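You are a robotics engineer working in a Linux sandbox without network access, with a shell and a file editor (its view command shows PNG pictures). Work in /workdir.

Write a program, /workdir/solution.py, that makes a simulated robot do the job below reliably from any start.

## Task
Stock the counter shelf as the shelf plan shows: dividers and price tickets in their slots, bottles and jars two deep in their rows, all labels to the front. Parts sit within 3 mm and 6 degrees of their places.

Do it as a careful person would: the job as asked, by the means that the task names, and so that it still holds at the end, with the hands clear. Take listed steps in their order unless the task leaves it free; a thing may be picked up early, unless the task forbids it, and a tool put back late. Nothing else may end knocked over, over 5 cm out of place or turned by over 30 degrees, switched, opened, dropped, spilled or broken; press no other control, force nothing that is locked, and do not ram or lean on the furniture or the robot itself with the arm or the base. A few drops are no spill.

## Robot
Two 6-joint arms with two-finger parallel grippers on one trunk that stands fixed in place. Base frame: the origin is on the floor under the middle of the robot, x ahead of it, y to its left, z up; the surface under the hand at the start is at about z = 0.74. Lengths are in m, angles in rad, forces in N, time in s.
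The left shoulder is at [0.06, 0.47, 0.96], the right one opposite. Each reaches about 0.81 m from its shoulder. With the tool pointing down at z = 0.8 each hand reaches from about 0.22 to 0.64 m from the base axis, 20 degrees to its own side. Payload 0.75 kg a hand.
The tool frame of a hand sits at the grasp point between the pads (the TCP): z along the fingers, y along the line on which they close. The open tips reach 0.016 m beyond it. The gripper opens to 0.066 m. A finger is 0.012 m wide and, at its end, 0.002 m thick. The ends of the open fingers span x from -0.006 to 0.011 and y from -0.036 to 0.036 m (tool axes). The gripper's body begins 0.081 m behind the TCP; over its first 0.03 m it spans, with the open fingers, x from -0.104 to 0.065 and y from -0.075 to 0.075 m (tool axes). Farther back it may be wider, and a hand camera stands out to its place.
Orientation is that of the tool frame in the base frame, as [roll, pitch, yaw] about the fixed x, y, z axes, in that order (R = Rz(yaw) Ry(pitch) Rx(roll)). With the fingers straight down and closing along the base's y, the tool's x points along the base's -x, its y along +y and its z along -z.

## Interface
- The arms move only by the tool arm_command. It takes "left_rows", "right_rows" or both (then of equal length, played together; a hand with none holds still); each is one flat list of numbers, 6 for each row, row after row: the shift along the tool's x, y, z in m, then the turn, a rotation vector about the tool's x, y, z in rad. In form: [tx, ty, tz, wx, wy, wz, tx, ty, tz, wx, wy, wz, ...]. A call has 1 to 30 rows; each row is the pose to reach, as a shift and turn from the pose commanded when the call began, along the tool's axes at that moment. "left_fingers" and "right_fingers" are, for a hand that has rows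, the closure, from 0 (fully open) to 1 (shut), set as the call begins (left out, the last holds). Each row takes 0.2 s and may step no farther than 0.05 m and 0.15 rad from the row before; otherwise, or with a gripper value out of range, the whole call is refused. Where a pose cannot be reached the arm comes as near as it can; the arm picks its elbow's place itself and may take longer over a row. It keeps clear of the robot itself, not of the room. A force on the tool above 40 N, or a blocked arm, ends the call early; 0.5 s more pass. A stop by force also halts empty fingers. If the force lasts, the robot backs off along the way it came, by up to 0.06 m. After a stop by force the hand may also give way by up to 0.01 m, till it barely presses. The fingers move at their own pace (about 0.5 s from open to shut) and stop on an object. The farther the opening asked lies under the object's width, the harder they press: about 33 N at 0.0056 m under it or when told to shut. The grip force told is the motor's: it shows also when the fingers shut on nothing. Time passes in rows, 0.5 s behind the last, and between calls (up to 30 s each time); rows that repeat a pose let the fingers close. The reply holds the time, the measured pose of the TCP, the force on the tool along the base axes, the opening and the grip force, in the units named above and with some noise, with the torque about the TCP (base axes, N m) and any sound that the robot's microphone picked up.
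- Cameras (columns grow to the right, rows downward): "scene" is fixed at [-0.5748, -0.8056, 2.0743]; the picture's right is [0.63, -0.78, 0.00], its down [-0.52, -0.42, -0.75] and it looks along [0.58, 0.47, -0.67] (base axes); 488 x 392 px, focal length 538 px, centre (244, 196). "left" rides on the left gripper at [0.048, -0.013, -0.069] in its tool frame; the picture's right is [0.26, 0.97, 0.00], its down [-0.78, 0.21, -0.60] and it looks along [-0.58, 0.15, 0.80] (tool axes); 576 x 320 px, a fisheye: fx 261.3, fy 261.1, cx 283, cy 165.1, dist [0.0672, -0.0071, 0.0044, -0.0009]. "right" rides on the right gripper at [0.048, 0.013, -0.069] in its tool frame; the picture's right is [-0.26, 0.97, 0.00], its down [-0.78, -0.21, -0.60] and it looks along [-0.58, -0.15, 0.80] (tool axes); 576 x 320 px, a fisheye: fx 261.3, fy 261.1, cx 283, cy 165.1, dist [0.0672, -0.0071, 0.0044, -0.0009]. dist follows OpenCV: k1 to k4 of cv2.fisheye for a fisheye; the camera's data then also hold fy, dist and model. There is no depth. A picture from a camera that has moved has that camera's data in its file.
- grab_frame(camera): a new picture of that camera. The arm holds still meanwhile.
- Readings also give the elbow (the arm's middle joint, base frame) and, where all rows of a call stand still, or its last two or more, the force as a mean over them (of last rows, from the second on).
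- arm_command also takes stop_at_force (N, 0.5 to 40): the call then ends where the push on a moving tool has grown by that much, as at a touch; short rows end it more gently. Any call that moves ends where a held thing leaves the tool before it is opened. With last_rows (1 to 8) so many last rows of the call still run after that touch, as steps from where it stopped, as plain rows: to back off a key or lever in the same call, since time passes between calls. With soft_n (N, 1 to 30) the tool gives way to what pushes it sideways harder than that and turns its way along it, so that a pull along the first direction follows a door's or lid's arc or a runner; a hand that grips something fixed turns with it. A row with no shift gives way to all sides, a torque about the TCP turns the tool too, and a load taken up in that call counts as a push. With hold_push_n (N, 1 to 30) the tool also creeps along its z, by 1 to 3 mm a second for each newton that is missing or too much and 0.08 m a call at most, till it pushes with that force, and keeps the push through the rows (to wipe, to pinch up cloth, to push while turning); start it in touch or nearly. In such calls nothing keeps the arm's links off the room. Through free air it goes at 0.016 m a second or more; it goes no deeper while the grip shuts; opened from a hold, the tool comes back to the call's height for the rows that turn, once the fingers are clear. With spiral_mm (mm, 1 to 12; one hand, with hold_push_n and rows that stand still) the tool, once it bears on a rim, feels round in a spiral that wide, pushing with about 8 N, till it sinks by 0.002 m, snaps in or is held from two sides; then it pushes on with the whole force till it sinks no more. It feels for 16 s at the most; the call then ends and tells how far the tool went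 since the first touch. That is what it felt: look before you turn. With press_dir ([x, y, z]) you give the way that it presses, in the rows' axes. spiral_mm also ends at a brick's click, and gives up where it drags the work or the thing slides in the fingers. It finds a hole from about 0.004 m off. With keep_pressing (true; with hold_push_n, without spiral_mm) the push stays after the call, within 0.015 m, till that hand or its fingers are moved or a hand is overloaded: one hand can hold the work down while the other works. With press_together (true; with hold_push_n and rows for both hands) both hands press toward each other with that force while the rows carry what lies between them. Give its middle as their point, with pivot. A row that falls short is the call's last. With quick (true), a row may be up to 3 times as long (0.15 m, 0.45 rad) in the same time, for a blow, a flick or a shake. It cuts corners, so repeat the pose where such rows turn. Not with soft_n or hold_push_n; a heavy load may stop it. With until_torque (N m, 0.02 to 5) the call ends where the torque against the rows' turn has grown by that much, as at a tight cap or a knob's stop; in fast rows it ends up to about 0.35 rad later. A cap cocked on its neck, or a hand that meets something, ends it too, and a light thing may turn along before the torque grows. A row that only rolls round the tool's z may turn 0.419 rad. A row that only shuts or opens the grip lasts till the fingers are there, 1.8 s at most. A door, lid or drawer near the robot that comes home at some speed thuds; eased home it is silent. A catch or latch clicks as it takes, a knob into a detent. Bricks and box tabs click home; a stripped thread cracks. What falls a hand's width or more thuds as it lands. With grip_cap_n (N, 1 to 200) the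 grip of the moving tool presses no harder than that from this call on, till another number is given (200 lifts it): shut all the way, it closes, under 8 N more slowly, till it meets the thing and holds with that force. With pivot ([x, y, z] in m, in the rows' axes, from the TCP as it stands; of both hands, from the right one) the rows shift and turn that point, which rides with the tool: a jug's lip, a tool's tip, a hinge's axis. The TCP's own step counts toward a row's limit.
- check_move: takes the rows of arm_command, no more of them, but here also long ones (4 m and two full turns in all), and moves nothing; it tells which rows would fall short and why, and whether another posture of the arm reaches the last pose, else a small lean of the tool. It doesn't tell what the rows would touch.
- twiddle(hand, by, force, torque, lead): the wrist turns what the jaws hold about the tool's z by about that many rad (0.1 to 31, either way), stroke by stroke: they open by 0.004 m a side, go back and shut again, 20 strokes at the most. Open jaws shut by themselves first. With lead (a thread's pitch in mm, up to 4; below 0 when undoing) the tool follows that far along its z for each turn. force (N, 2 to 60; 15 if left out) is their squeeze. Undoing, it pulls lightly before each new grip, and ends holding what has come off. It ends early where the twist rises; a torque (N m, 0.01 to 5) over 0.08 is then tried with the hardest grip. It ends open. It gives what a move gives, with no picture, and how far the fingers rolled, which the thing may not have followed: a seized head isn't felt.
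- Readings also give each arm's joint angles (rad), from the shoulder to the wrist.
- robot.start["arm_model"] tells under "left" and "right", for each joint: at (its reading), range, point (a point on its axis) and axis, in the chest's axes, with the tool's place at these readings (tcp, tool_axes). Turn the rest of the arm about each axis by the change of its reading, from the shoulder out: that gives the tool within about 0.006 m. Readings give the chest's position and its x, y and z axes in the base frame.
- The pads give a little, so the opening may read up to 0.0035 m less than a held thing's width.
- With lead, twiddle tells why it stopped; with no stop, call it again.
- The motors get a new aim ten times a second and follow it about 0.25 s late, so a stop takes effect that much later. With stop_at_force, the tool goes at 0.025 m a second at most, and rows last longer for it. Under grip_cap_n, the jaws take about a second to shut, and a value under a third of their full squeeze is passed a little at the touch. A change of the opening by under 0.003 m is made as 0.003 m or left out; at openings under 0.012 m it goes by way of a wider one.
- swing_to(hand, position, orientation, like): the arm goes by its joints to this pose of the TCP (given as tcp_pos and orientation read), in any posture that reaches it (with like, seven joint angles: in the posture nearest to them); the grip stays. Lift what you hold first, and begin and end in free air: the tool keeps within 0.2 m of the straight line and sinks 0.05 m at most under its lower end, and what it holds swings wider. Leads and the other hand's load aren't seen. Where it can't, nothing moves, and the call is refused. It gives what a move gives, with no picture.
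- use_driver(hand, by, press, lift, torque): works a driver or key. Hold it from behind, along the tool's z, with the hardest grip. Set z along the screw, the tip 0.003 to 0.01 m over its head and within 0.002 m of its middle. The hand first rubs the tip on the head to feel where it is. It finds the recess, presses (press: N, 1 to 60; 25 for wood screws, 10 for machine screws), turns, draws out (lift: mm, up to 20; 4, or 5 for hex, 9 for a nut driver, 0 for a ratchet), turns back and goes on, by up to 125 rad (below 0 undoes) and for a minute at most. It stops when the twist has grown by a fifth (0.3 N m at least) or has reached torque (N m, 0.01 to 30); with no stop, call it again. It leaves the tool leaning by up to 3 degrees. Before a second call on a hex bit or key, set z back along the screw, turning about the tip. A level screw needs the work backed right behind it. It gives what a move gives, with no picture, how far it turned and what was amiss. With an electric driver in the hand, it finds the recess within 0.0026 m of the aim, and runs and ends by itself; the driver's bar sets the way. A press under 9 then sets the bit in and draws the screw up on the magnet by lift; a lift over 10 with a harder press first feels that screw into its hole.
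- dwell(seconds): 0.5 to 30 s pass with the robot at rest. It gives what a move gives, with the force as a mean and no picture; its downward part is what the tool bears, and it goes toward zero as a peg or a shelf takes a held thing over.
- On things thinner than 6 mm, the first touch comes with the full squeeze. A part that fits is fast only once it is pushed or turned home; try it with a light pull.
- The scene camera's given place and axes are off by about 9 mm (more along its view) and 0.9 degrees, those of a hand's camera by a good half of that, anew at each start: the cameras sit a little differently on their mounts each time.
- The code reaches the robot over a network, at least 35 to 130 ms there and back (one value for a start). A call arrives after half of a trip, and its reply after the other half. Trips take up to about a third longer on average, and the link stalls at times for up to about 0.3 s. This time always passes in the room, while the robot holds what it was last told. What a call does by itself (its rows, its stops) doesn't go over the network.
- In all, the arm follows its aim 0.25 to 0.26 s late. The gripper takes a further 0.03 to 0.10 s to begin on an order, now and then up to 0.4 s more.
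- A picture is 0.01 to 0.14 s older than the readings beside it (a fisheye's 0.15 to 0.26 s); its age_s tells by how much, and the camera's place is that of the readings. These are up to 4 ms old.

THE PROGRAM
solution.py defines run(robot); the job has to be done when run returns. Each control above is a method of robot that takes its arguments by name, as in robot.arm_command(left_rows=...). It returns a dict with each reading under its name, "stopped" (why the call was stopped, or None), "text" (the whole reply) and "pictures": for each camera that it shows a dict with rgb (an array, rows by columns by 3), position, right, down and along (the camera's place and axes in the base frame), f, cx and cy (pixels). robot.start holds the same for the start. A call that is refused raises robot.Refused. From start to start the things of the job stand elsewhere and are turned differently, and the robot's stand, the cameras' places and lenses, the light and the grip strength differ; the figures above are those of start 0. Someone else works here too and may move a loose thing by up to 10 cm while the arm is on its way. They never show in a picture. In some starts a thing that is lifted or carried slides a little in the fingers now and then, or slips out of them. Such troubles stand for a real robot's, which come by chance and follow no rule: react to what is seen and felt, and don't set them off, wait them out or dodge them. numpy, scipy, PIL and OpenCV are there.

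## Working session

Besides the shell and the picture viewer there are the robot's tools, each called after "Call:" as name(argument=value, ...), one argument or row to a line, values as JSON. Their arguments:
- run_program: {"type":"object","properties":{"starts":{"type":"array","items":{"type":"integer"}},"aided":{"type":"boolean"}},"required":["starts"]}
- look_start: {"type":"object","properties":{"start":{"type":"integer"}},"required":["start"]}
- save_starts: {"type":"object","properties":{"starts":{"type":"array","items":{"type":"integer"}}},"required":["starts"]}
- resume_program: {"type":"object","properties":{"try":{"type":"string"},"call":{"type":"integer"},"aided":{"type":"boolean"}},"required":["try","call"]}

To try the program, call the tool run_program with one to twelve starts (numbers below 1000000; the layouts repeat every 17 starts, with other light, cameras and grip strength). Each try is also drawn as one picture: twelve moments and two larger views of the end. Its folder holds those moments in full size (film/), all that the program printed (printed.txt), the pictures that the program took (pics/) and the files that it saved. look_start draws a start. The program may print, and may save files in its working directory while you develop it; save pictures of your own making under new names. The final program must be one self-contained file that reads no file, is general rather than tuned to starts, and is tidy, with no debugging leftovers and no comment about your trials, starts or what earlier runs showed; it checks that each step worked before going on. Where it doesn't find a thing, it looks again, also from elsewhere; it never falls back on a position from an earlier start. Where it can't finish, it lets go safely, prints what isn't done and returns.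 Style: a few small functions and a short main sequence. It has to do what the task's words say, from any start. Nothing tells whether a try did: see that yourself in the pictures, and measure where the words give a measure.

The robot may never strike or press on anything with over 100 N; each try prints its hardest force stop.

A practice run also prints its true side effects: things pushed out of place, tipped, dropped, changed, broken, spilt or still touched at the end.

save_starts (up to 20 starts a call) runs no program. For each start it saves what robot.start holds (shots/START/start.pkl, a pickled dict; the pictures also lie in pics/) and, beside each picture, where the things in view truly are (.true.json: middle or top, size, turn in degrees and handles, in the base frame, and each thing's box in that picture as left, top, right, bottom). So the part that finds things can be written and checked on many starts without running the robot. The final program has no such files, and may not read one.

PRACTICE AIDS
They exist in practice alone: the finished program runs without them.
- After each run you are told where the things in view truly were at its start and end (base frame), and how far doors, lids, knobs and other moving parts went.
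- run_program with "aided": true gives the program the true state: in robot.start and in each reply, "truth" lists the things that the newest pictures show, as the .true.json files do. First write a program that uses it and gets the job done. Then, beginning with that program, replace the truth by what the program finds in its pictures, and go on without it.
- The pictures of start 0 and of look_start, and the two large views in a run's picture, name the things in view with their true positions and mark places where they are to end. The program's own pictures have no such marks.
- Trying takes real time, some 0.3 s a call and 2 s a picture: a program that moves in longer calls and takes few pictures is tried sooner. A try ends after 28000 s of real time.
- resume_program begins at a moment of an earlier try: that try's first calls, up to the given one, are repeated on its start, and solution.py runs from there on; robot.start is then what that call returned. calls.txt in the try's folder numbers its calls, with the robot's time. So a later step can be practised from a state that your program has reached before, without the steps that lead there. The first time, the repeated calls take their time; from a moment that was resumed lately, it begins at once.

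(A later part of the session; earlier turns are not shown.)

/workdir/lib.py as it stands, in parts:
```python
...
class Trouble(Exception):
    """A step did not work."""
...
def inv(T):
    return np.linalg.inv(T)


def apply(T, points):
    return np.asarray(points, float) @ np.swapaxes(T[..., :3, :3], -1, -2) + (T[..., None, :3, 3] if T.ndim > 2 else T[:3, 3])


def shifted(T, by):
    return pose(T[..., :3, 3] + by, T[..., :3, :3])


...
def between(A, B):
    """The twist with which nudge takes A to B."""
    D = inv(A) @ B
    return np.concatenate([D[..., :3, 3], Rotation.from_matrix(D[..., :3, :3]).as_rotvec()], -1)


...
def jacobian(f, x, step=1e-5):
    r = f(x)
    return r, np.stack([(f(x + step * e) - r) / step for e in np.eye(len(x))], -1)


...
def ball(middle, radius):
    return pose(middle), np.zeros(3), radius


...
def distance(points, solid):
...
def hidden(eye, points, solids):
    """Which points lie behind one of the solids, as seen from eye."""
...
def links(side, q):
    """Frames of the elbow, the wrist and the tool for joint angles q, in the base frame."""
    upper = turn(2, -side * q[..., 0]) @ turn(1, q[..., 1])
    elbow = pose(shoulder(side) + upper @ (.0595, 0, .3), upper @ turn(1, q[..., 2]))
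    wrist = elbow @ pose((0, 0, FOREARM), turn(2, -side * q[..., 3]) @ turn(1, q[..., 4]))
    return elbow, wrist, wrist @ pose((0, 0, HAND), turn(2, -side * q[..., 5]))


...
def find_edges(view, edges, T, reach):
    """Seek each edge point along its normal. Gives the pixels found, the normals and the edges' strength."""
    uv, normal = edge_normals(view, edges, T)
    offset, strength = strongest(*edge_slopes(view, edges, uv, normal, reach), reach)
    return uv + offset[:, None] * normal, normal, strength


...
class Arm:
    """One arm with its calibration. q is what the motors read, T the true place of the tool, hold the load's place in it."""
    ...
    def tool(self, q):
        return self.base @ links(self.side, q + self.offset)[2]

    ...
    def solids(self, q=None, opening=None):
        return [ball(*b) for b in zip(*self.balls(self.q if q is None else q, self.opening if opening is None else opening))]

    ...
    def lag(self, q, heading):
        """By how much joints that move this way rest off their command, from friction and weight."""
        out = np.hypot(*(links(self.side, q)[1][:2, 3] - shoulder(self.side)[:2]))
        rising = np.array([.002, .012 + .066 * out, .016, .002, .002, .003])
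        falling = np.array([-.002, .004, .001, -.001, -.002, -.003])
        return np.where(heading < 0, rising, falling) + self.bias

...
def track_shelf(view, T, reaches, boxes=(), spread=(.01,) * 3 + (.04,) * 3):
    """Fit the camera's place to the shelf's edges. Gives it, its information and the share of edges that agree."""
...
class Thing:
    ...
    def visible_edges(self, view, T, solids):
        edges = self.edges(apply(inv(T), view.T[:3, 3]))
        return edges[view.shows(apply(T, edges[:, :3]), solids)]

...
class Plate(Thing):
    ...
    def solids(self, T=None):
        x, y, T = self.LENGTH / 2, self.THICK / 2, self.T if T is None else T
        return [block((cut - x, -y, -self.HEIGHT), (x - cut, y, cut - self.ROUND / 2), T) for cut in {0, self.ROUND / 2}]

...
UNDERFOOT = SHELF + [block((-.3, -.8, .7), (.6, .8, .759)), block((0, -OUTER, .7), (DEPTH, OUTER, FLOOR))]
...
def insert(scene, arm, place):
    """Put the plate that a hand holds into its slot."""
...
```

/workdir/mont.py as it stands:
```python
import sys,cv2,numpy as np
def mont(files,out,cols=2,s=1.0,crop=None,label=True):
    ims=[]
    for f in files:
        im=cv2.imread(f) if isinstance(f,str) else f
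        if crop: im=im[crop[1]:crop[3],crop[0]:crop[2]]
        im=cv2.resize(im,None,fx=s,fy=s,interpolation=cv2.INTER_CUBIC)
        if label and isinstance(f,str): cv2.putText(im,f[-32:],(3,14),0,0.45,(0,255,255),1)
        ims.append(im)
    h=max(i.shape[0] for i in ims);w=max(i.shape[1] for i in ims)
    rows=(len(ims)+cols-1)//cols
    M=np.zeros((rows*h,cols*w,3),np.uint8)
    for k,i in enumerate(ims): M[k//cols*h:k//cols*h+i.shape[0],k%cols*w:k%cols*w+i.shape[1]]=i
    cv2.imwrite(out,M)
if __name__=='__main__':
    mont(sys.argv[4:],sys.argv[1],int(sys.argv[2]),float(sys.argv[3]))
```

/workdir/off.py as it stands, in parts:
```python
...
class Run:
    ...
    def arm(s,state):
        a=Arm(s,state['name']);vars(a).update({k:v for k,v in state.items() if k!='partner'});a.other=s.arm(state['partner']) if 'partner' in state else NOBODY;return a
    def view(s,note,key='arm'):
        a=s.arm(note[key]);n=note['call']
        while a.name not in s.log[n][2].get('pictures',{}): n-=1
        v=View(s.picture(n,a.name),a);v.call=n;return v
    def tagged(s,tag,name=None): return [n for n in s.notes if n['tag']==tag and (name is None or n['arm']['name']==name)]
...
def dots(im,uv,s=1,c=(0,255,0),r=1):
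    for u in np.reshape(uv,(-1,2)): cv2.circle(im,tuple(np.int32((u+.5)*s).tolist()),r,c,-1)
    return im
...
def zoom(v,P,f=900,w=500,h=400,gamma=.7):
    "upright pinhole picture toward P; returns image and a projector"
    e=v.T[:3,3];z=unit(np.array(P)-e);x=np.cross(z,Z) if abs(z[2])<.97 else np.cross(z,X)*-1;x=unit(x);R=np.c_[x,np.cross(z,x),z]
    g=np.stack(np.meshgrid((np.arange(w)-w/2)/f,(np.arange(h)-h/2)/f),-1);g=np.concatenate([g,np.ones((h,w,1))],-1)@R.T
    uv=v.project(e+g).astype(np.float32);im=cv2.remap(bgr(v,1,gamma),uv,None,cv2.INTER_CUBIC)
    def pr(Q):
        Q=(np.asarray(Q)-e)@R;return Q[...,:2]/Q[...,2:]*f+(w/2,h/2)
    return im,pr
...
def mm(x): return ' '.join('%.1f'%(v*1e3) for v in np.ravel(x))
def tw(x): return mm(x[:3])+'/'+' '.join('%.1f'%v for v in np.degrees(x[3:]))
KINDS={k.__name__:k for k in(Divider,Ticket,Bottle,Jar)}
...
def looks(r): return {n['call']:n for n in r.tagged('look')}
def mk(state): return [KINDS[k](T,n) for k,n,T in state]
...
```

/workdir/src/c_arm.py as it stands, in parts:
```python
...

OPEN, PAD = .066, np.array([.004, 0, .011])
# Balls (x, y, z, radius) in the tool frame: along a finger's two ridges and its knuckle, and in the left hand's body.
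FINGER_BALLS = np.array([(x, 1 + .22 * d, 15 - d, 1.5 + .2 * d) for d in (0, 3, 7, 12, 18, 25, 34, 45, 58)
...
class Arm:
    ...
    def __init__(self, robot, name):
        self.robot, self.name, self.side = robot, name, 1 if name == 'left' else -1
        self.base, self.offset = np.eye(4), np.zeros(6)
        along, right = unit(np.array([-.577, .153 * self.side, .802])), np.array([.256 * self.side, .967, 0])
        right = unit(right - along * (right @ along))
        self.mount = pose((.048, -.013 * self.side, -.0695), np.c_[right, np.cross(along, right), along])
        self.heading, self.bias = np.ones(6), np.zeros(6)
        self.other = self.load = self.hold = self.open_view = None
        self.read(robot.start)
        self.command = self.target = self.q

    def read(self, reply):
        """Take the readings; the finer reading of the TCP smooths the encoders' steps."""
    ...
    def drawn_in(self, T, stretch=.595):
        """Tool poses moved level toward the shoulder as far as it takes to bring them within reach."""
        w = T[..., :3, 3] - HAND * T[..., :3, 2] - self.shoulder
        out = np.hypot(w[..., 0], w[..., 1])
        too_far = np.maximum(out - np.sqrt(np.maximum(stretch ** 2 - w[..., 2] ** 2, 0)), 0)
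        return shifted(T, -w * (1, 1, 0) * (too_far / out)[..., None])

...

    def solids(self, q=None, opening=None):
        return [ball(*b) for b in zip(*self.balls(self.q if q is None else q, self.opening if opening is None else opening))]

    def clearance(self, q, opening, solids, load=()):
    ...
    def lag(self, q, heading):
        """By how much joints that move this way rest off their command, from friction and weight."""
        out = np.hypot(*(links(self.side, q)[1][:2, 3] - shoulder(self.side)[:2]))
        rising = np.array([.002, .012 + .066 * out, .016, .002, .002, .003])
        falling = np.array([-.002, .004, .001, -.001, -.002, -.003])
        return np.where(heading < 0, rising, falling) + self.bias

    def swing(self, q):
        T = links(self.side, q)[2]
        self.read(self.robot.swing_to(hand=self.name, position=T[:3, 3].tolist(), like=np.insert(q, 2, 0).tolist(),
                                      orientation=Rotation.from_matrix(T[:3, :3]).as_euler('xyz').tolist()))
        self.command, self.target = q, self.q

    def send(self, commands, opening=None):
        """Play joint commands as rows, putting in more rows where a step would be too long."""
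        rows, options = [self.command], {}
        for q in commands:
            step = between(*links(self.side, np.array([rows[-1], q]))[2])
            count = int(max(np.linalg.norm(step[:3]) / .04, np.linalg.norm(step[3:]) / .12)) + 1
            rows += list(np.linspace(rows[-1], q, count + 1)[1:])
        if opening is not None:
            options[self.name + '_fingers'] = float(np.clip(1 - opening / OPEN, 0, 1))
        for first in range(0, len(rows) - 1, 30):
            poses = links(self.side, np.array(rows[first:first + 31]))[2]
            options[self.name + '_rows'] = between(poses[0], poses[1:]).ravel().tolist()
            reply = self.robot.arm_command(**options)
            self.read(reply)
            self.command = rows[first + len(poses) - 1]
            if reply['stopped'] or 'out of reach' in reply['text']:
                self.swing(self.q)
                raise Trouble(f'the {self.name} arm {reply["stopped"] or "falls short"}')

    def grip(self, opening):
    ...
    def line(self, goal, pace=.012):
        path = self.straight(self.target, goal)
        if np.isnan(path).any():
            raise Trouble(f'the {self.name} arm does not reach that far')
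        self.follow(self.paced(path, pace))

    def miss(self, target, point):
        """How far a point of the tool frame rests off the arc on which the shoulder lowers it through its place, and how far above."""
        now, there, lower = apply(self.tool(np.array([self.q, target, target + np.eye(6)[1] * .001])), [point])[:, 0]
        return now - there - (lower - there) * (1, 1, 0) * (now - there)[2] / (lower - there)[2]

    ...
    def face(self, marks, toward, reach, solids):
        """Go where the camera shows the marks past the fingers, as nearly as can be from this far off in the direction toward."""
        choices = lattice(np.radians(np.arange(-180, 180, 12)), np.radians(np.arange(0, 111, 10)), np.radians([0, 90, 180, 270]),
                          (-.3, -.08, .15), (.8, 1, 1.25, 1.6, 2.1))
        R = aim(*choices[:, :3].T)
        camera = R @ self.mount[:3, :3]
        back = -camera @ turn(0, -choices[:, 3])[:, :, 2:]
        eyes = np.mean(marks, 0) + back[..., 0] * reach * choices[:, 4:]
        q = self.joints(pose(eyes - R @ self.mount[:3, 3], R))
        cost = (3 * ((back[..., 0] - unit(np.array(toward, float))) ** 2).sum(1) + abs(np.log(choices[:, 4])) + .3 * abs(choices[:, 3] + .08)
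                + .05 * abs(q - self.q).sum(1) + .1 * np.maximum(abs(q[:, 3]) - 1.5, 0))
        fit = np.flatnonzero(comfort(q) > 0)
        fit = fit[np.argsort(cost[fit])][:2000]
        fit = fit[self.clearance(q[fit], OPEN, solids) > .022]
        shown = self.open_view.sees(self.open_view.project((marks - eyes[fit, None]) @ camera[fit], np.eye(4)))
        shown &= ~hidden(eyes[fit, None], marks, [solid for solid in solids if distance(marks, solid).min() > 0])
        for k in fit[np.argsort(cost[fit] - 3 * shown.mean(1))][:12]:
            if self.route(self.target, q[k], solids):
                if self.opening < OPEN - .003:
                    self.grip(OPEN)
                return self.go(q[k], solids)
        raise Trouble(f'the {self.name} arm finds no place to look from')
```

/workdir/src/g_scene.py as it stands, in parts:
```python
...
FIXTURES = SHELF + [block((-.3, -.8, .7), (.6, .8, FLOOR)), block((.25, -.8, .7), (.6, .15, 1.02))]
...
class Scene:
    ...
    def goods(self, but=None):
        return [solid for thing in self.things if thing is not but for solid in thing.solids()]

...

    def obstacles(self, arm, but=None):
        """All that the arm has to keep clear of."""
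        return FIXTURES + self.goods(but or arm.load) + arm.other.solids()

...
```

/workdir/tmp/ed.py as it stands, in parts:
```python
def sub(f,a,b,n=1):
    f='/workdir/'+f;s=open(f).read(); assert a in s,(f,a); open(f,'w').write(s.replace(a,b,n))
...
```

```bash
cd /workdir && export OMP_NUM_THREADS=1 OPENBLAS_NUM_THREADS=1; cat > tmp/u3.py <<'E'
import sys;sys.path.insert(0,'/workdir')
from off import *
r=Run(sys.argv[1]);L=looks(r);ims=[]
for n in r.tagged('refine'):
    if str(n['call']) not in sys.argv[2:]: continue
    th=mk(n['things']);t=th.pop(n['index']);G=[s for o in th for s in o.solids()]
    c=n['views'][0];v=r.view(L[c]);T0=v.T.copy()
    T,_,share=track_shelf(v,v.T,(5,3,2,2),G+t.solids()+v.screens,(.0015,)*3+(.005,)*3);v.T=T if share>.6 else T0
    p=apply(n['after'],(0,0,-.14));print(c,'anchor %.2f'%share,tw(between(T0,T)),'moves label by',mm(apply(T@inv(T0),p)-p),'eye',mm(v.T[:3,3]),'top/foot before',mm(n['before'][:2,3]),mm(apply(n['before'],(0,0,-t.HEIGHT))[:2]),'after',mm(n['after'][:2,3]),mm(apply(n['after'],(0,0,-t.HEIGHT))[:2]))
    t.T=n['after'];P=apply(t.T,(0,0,-.14));im,pr=zoom(v,P,1500,440,640,.8)
    e=t.visible_edges(v,t.T,UNDERFOOT+G);uv,nr,st=find_edges(v,e,inv(t.T)@v.T,3)
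    dots(im,pr(apply(t.T,e[:,:3]))-.5,1,(0,255,0),1);ims.append(im)
mont(ims,'/workdir/tmp/a.png',4)
E
python3 tmp/u3.py 017_start3 360 375 501 514
```

```text
359 anchor 0.87 0.6 -1.2 1.2/0.1 -0.0 -0.2 moves label by -0.0 1.6 0.1 eye 44.0 -94.6 1009.6 top/foot before 124.8 80.2 120.9 81.5 after 127.0 79.6 125.0 83.4
374 anchor 0.85 0.4 -1.4 2.9/-0.0 0.1 -0.2 moves label by 1.6 3.0 -0.2 eye 44.9 -93.3 1009.0 top/foot before 125.1 80.1 125.1 80.1 after 121.4 79.1 121.5 79.1
500 anchor 0.81 -1.1 -1.0 1.2/-0.1 0.0 0.0 moves label by 0.4 0.9 -1.4 eye 13.1 18.8 1037.3 top/foot before 125.2 161.2 122.1 163.2 after 127.0 159.5 126.9 163.1
513 anchor 0.79 -1.3 -1.3 2.7/-0.1 0.1 0.1 moves label by 1.4 2.4 -1.9 eye 14.0 19.8 1036.5 top/foot before 127.5 160.5 127.5 160.5 after 124.2 160.0 124.1 160.0
```

View /workdir/tmp/a.png

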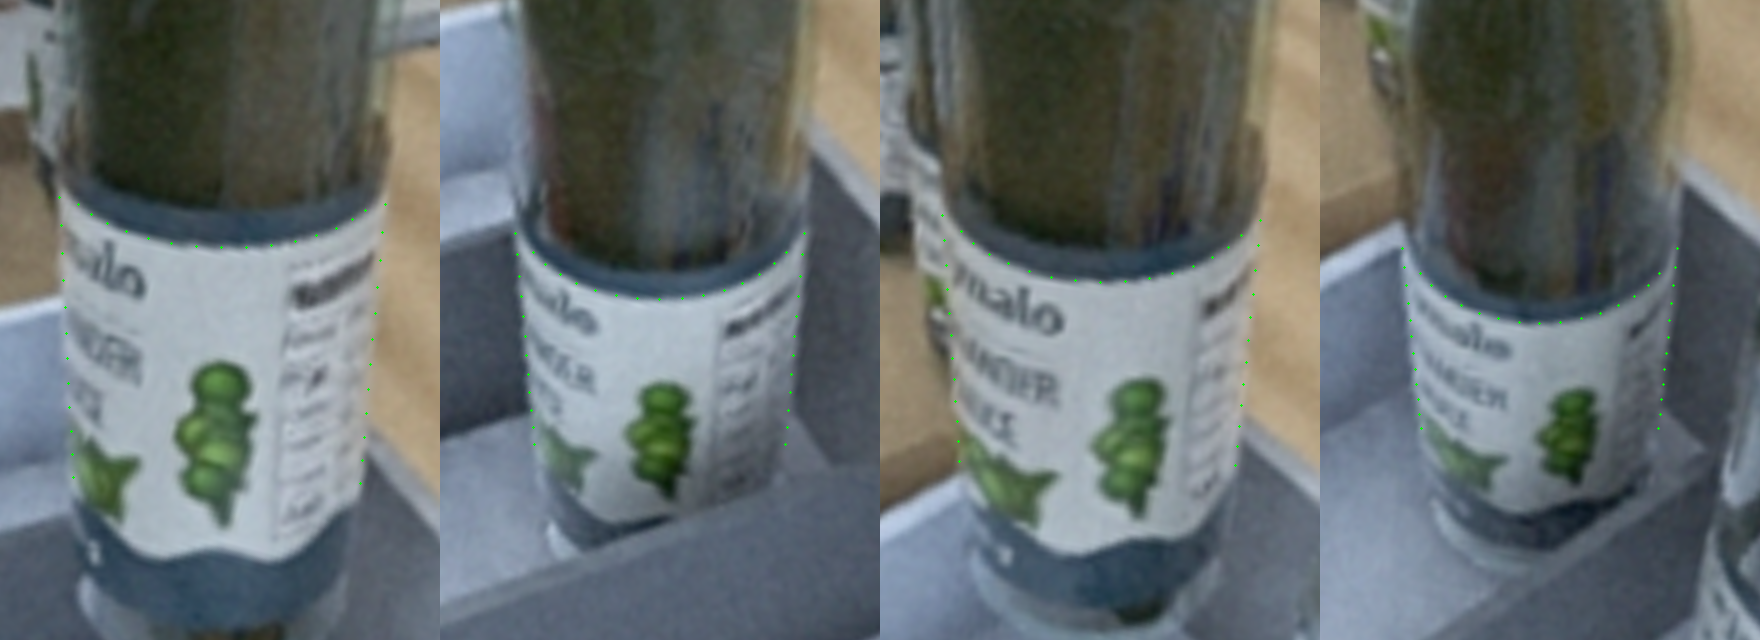

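```bash
cd /workdir && export OMP_NUM_THREADS=1 OPENBLAS_NUM_THREADS=1; cat > tmp/u4.py <<'E'
import sys;sys.path.insert(0,'/workdir')
from off import *
D={}
for d in sorted(glob.glob('/workdir/runs/'+sys.argv[1])):
    r=Run(d);A={h:r.arm({k:v for k,v in r.tagged('cal',h)[-1]['arm'].items() if k!='partner'}) for h in('left','right')}
    for n in r.tagged('follow'):
        a=A[n['name']];T=a.tool(n['q'])
        if n['bias'].any() or not n['load'] or T[2,3]-KINDS[n['load']].HEIGHT<.785: continue
        tau=-jacobian(lambda q:a.tool(q)[2:3,3],n['q'])[1][0];a.bias=np.zeros(6)
        D.setdefault(n['load'],[]).append((tau,n['q']-n['command']-Arm.lag(a,n['target'],n['heading']),n['heading']))
for k,v in D.items():
    tau,res,h=map(np.array,zip(*v));print(k,len(v))
    for j in range(6):
        M=np.c_[tau[:,j],h[:,j]];x=np.linalg.lstsq(M,res[:,j],rcond=1e-3)[0]
        print('  ',j,'tau %.2f+-%.2f'%(tau[:,j].mean(),tau[:,j].std()),'mean %.1f'%(res[:,j].mean()*1e3),'per m %.1f heading %.1f'%tuple(x*1e3),'sd %.1f'%((res[:,j]-M@x).std()*1e3))
E
python3 tmp/u4.py '017*'; cat tmp/fake2.py | head -90
```

```text
Divider 22
   0 tau 0.00+-0.00 mean -1.3 per m -0.0 heading 0.5 sd 2.3
   1 tau 0.57+-0.06 mean 2.2 per m 4.7 heading -0.4 sd 4.7
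   2 tau 0.34+-0.02 mean -0.0 per m 0.7 heading 0.7 sd 8.6
   3 tau 0.03+-0.05 mean 2.4 per m 57.4 heading -0.9 sd 4.4
   4 tau 0.04+-0.01 mean 0.8 per m 21.5 heading -0.1 sd 5.5
   5 tau 0.00+-0.00 mean -2.8 per m 0.0 heading 1.3 sd 6.7
Ticket 19
   0 tau 0.00+-0.00 mean -0.1 per m 0.0 heading -0.3 sd 1.6
   1 tau 0.55+-0.05 mean 3.2 per m 6.3 heading -0.4 sd 5.1
   2 tau 0.31+-0.02 mean -3.2 per m -8.7 heading -1.4 sd 8.9
   3 tau -0.03+-0.02 mean -2.1 per m 66.5 heading -0.8 sd 2.2
   4 tau 0.02+-0.01 mean 1.6 per m 68.6 heading -1.4 sd 5.5
   5 tau 0.00+-0.00 mean -1.5 per m 0.0 heading 0.6 sd 3.8
Bottle 24
   0 tau -0.00+-0.00 mean -2.7 per m 0.0 heading 1.2 sd 1.7
   1 tau 0.57+-0.02 mean 13.7 per m 25.9 heading -3.7 sd 3.8
   2 tau 0.39+-0.02 mean -5.2 per m -15.9 heading -1.6 sd 4.4
   3 tau 0.07+-0.03 mean 9.7 per m 146.6 heading -2.6 sd 4.7
   4 tau 0.08+-0.02 mean 4.9 per m 63.6 heading -2.4 sd 3.3
   5 tau 0.00+-0.00 mean -7.0 per m 0.0 heading 1.1 sd 5.1
"whole flow on the kinematic fake, with perception stubbed"
from fake import *
def refine(scene,thing,views,frame=None): pass
lib.refine=refine;lib.read_label=lambda *a:True
def send2(self,commands,opening=None):
    send(self,commands,opening)
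    if opening==0: self.opening=CUR[0].GRIPPED
    if self.load and isinstance(self.load,Container) and self.load.T[2,3]-self.load.HEIGHT<FLOOR-1e-4 and on_shelf(self.load.T):
        self.q=self.q-np.eye(6)[1]*(FLOOR-self.load.T[2,3]+self.load.HEIGHT)/np.hypot(*(self.T[:2,3]-self.shoulder[:2]));self.load.T=self.T@self.hold
Arm.send=send2;CUR=[0];otake=lib.take
def take(scene,arm,thing,grasp): CUR[0]=thing;print(arm.name[0],end='');otake(scene,arm,thing,grasp)
lib.take=take
orel=lib.release
oslide=lib.slide_in
def slide_in(arm,slot,short):
    oslide(arm,slot,short);arm.line(slot@inv(arm.hold));return True
lib.slide_in=slide_in
Scene.anchored=lambda s,v:v
for L in ([int(a) for a in sys.argv[1:]] or SH):
    sc,th=make(L);sc.things=th;t=time.time();print('L',L,end=': ')
    try:
        for kind in Divider,Ticket,Bottle,Jar: stock(sc,kind);print(end=' ')
    except Trouble as e:
        import traceback;print(e,[f.name for f in traceback.extract_tb(e.__traceback__)][2:],CUR[0],CUR[0].T[:3,3])
    print(sum(x.stocked for x in th),len(th),'rows',sc.arms[0].robot.n,'%.0fs'%(time.time()-t),flush=True)
```

```bash
cd /workdir && export OMP_NUM_THREADS=1 OPENBLAS_NUM_THREADS=1; cp -r src tmp/src_017; cat tmp/ed.py; cat tmp/fake.py; cat > tmp/e1.py <<'E'
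import sys;sys.path.insert(0,'tmp');from ed import *
A='src/c_arm.py'
sub(A,'''OPEN, PAD = .066, np.array([.004, 0, .011])
''','''OPEN, PAD, ELBOW_ROOM = .066, np.array([.004, 0, .011]), .014
''')
sub(A,'''    def solids(self, q=None, opening=None):
        return [ball(*b) for b in zip(*self.balls(self.q if q is None else q, self.opening if opening is None else opening))]
''','''    def solids(self, q=None, opening=None, room=0):
        balls = self.balls(self.q if q is None else q, self.opening if opening is None else opening)
        return [ball(middle, radius + room) for middle, radius in zip(*balls)]
''')
sub(A,'''        return np.where(heading < 0, rising, falling) + self.bias
''','''        torque = -jacobian(lambda q: self.tool(q)[2:3, 3], q)[1][0] * self.load.WEIGHT if self.load else 0
        return np.where(heading < 0, rising, falling) + torque * np.array([0, .008, 0, .035, .02, 0]) + self.bias
''')
sub(A,'''        T = links(self.side, q)[2]
        self.read(self.robot.swing_to(hand=self.name, position=T[:3, 3].tolist(), like=np.insert(q, 2, 0).tolist(),
                                      orientation=Rotation.from_matrix(T[:3, :3]).as_euler('xyz').tolist()))
        self.command, self.target = q, self.q
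''','''        """Go by the joints; from then on the pose that the robot holds as commanded is known."""
        T = links(self.side, q)[2]
        try:
            self.read(self.robot.swing_to(hand=self.name, position=T[:3, 3].tolist(), like=np.insert(q, 2, 0).tolist(),
                                          orientation=Rotation.from_matrix(T[:3, :3]).as_euler('xyz').tolist()))
        except self.robot.Refused as refusal:
            raise Trouble(f'the {self.name} arm cannot swing: {refusal}')
        self.command, self.target, self.stopped = q, self.q, False
''')
sub(A,'''                self.swing(self.q)
                raise Trouble(f'the {self.name} arm {reply["stopped"] or "falls short"}')
''','''                self.command, self.target, self.stopped = self.q, self.q, True
                raise Trouble(f'the {self.name} arm has stopped: {reply["stopped"] or "out of reach"}')
''')
sub(A,'''        self.other = self.load = self.hold = self.open_view = None
''','''        self.other = self.load = self.hold = self.open_view = None
        self.stopped = False
''')
sub(A,'''    def miss(self, target, point):''','''    def rise(self, height):
        self.line(self.drawn_in(shifted(self.tool(self.target), Z * height), .604), .005)

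    def miss(self, target, point):''')
sub(A,'''        shown &= ~hidden(eyes[fit, None], marks, [solid for solid in solids if distance(marks, solid).min() > 0])
''','''        screens = [solid for solid in solids if solid[1].any() and distance(marks, solid).min() > 0]
        shown &= ~hidden(eyes[fit, None], marks, screens + self.other.solids())
''')
sub('src/g_scene.py','''        return FIXTURES + self.goods(but or arm.load) + arm.other.solids()''','''        return FIXTURES + self.goods(arm.load) + arm.other.solids(room=ELBOW_ROOM)''')
sub('src/g_scene.py','''    def obstacles(self, arm, but=None):''','''    def obstacles(self, arm):''')
E
python3 tmp/e1.py
```

```text
def sub(f,a,b,n=1):
    f='/workdir/'+f;s=open(f).read(); assert a in s,(f,a); open(f,'w').write(s.replace(a,b,n))
def cut(f,start,end,new):
    "replace from start up to (not including) end; end None = end of file"
    f='/workdir/'+f;s=open(f).read();i=s.index(start);j=len(s) if end is None else s.index(end,i+1);open(f,'w').write(s[:i]+new+s[j:])
"kinematic fake robot: no pictures"
import sys;sys.path.insert(0,'/workdir')
from off import *
import lib,time
SH={0:(433,-27),1:(425,27),2:(428,-123),3:(432,69),4:(478,-123),5:(433,80),7:(477,-76),9:(432,74),10:(531,19),11:(532,31),13:(431,-77),14:(432,-21),16:(438,-75)}
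SH.update({6:(426,21),8:(473,-29),12:(485,-21),15:(430,74)});SH=dict(sorted(SH.items()))
_r=Run('011_start2');OV={h:_r.view(_r.tagged('look',h)[-1]) for h in('left','right')}
class Fake:
    Refused=ValueError
    def __init__(s): s.start=pickle.load(open('/workdir/shots/0/start.pkl','rb'));s.n=0
def send(self,commands,opening=None):
    assert not np.isnan(commands).any()
    self.robot.n+=len(commands);self.command=commands[-1];self.q=self.target
    if opening is not None: self.opening=opening
    if self.load: self.load.T=self.T@self.hold
def swing(self,q): self.q=self.command=self.target=q
Arm.send=send;Arm.swing=swing;Arm.look=lambda s:s.T@s.mount
def make(layout):
    sc=Scene(Fake());B=upright(-SH[layout][0]/1e3,-SH[layout][1]/1e3,0)
    for a in sc.arms: a.base=B;a.open_view=OV[a.name];a.swing(a.joints(a.home))
    th=[]
    for t in truth(layout):
        k=[c for c in(Divider,Ticket,Bottle,Jar) if c.__name__.lower() in t['name']][0]
        T=B@upright(*t['centre'][:2],k.STORED,np.radians(t['yaw']))
        th.append(k(T,None if k is Divider else t['name'].split()[0]))
    J=[t for t in th if isinstance(t,Jar)];g=lambda n:sorted([t for t in J if t.name==n],key=lambda t:t.T[0,3])
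    if len(J)==4:
        step=g('cheese')[0].T[:3,3]-g('herb')[0].T[:3,3]
        th+=[Jar(shifted(g('cheese')[0].T,step)@upright(0,0,0,-.8),'tandoori'),Jar(shifted(g('herb')[1].T,step),'cheese')]
    return sc,th
if __name__=='__main__':
  for L in SH:
    sc,th=make(L);t=time.time()
    for kind in Ticket,Divider,Bottle,Jar:
        middle=np.mean([x.T[:3,3] for x in th if isinstance(x,kind)],0);print(kind.__name__[0],(middle*1e3).round().astype(int)[:2],end=' ')
        for toward in kind.SEEN_FROM:
            arm=sc.nearest(middle+.1*np.array(toward));sc.park(arm.other)
            try:
                T=arm.look_at(middle+lattice(np.linspace(-1,1,5),np.linspace(-1,1,7),[0])*kind.SPREAD,toward,.28,sc.obstacles(arm)+unsurveyed());d=T[:3,3]-middle
                print('%d/%d'%(np.linalg.norm(d)*100,np.degrees(np.arccos(unit(d)@unit(np.array(toward))))),end=' ')
            except Trouble as e: print('X',end=' ')
    print(L,sc.arms[0].robot.n,'%.1fs'%(time.time()-t))
_go=Arm.go
def go(self,goal,solids):
    try: _go(self,goal,solids)
    except Trouble:
        load=self.load.solids(self.hold) if self.load else ()
        print('\n   ',self.target.round(2),goal.round(2),(self.clearance(np.array([self.target,goal]),self.opening,solids,load)*1e3).round(1),end=' ');raise
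Arm.go=go
```

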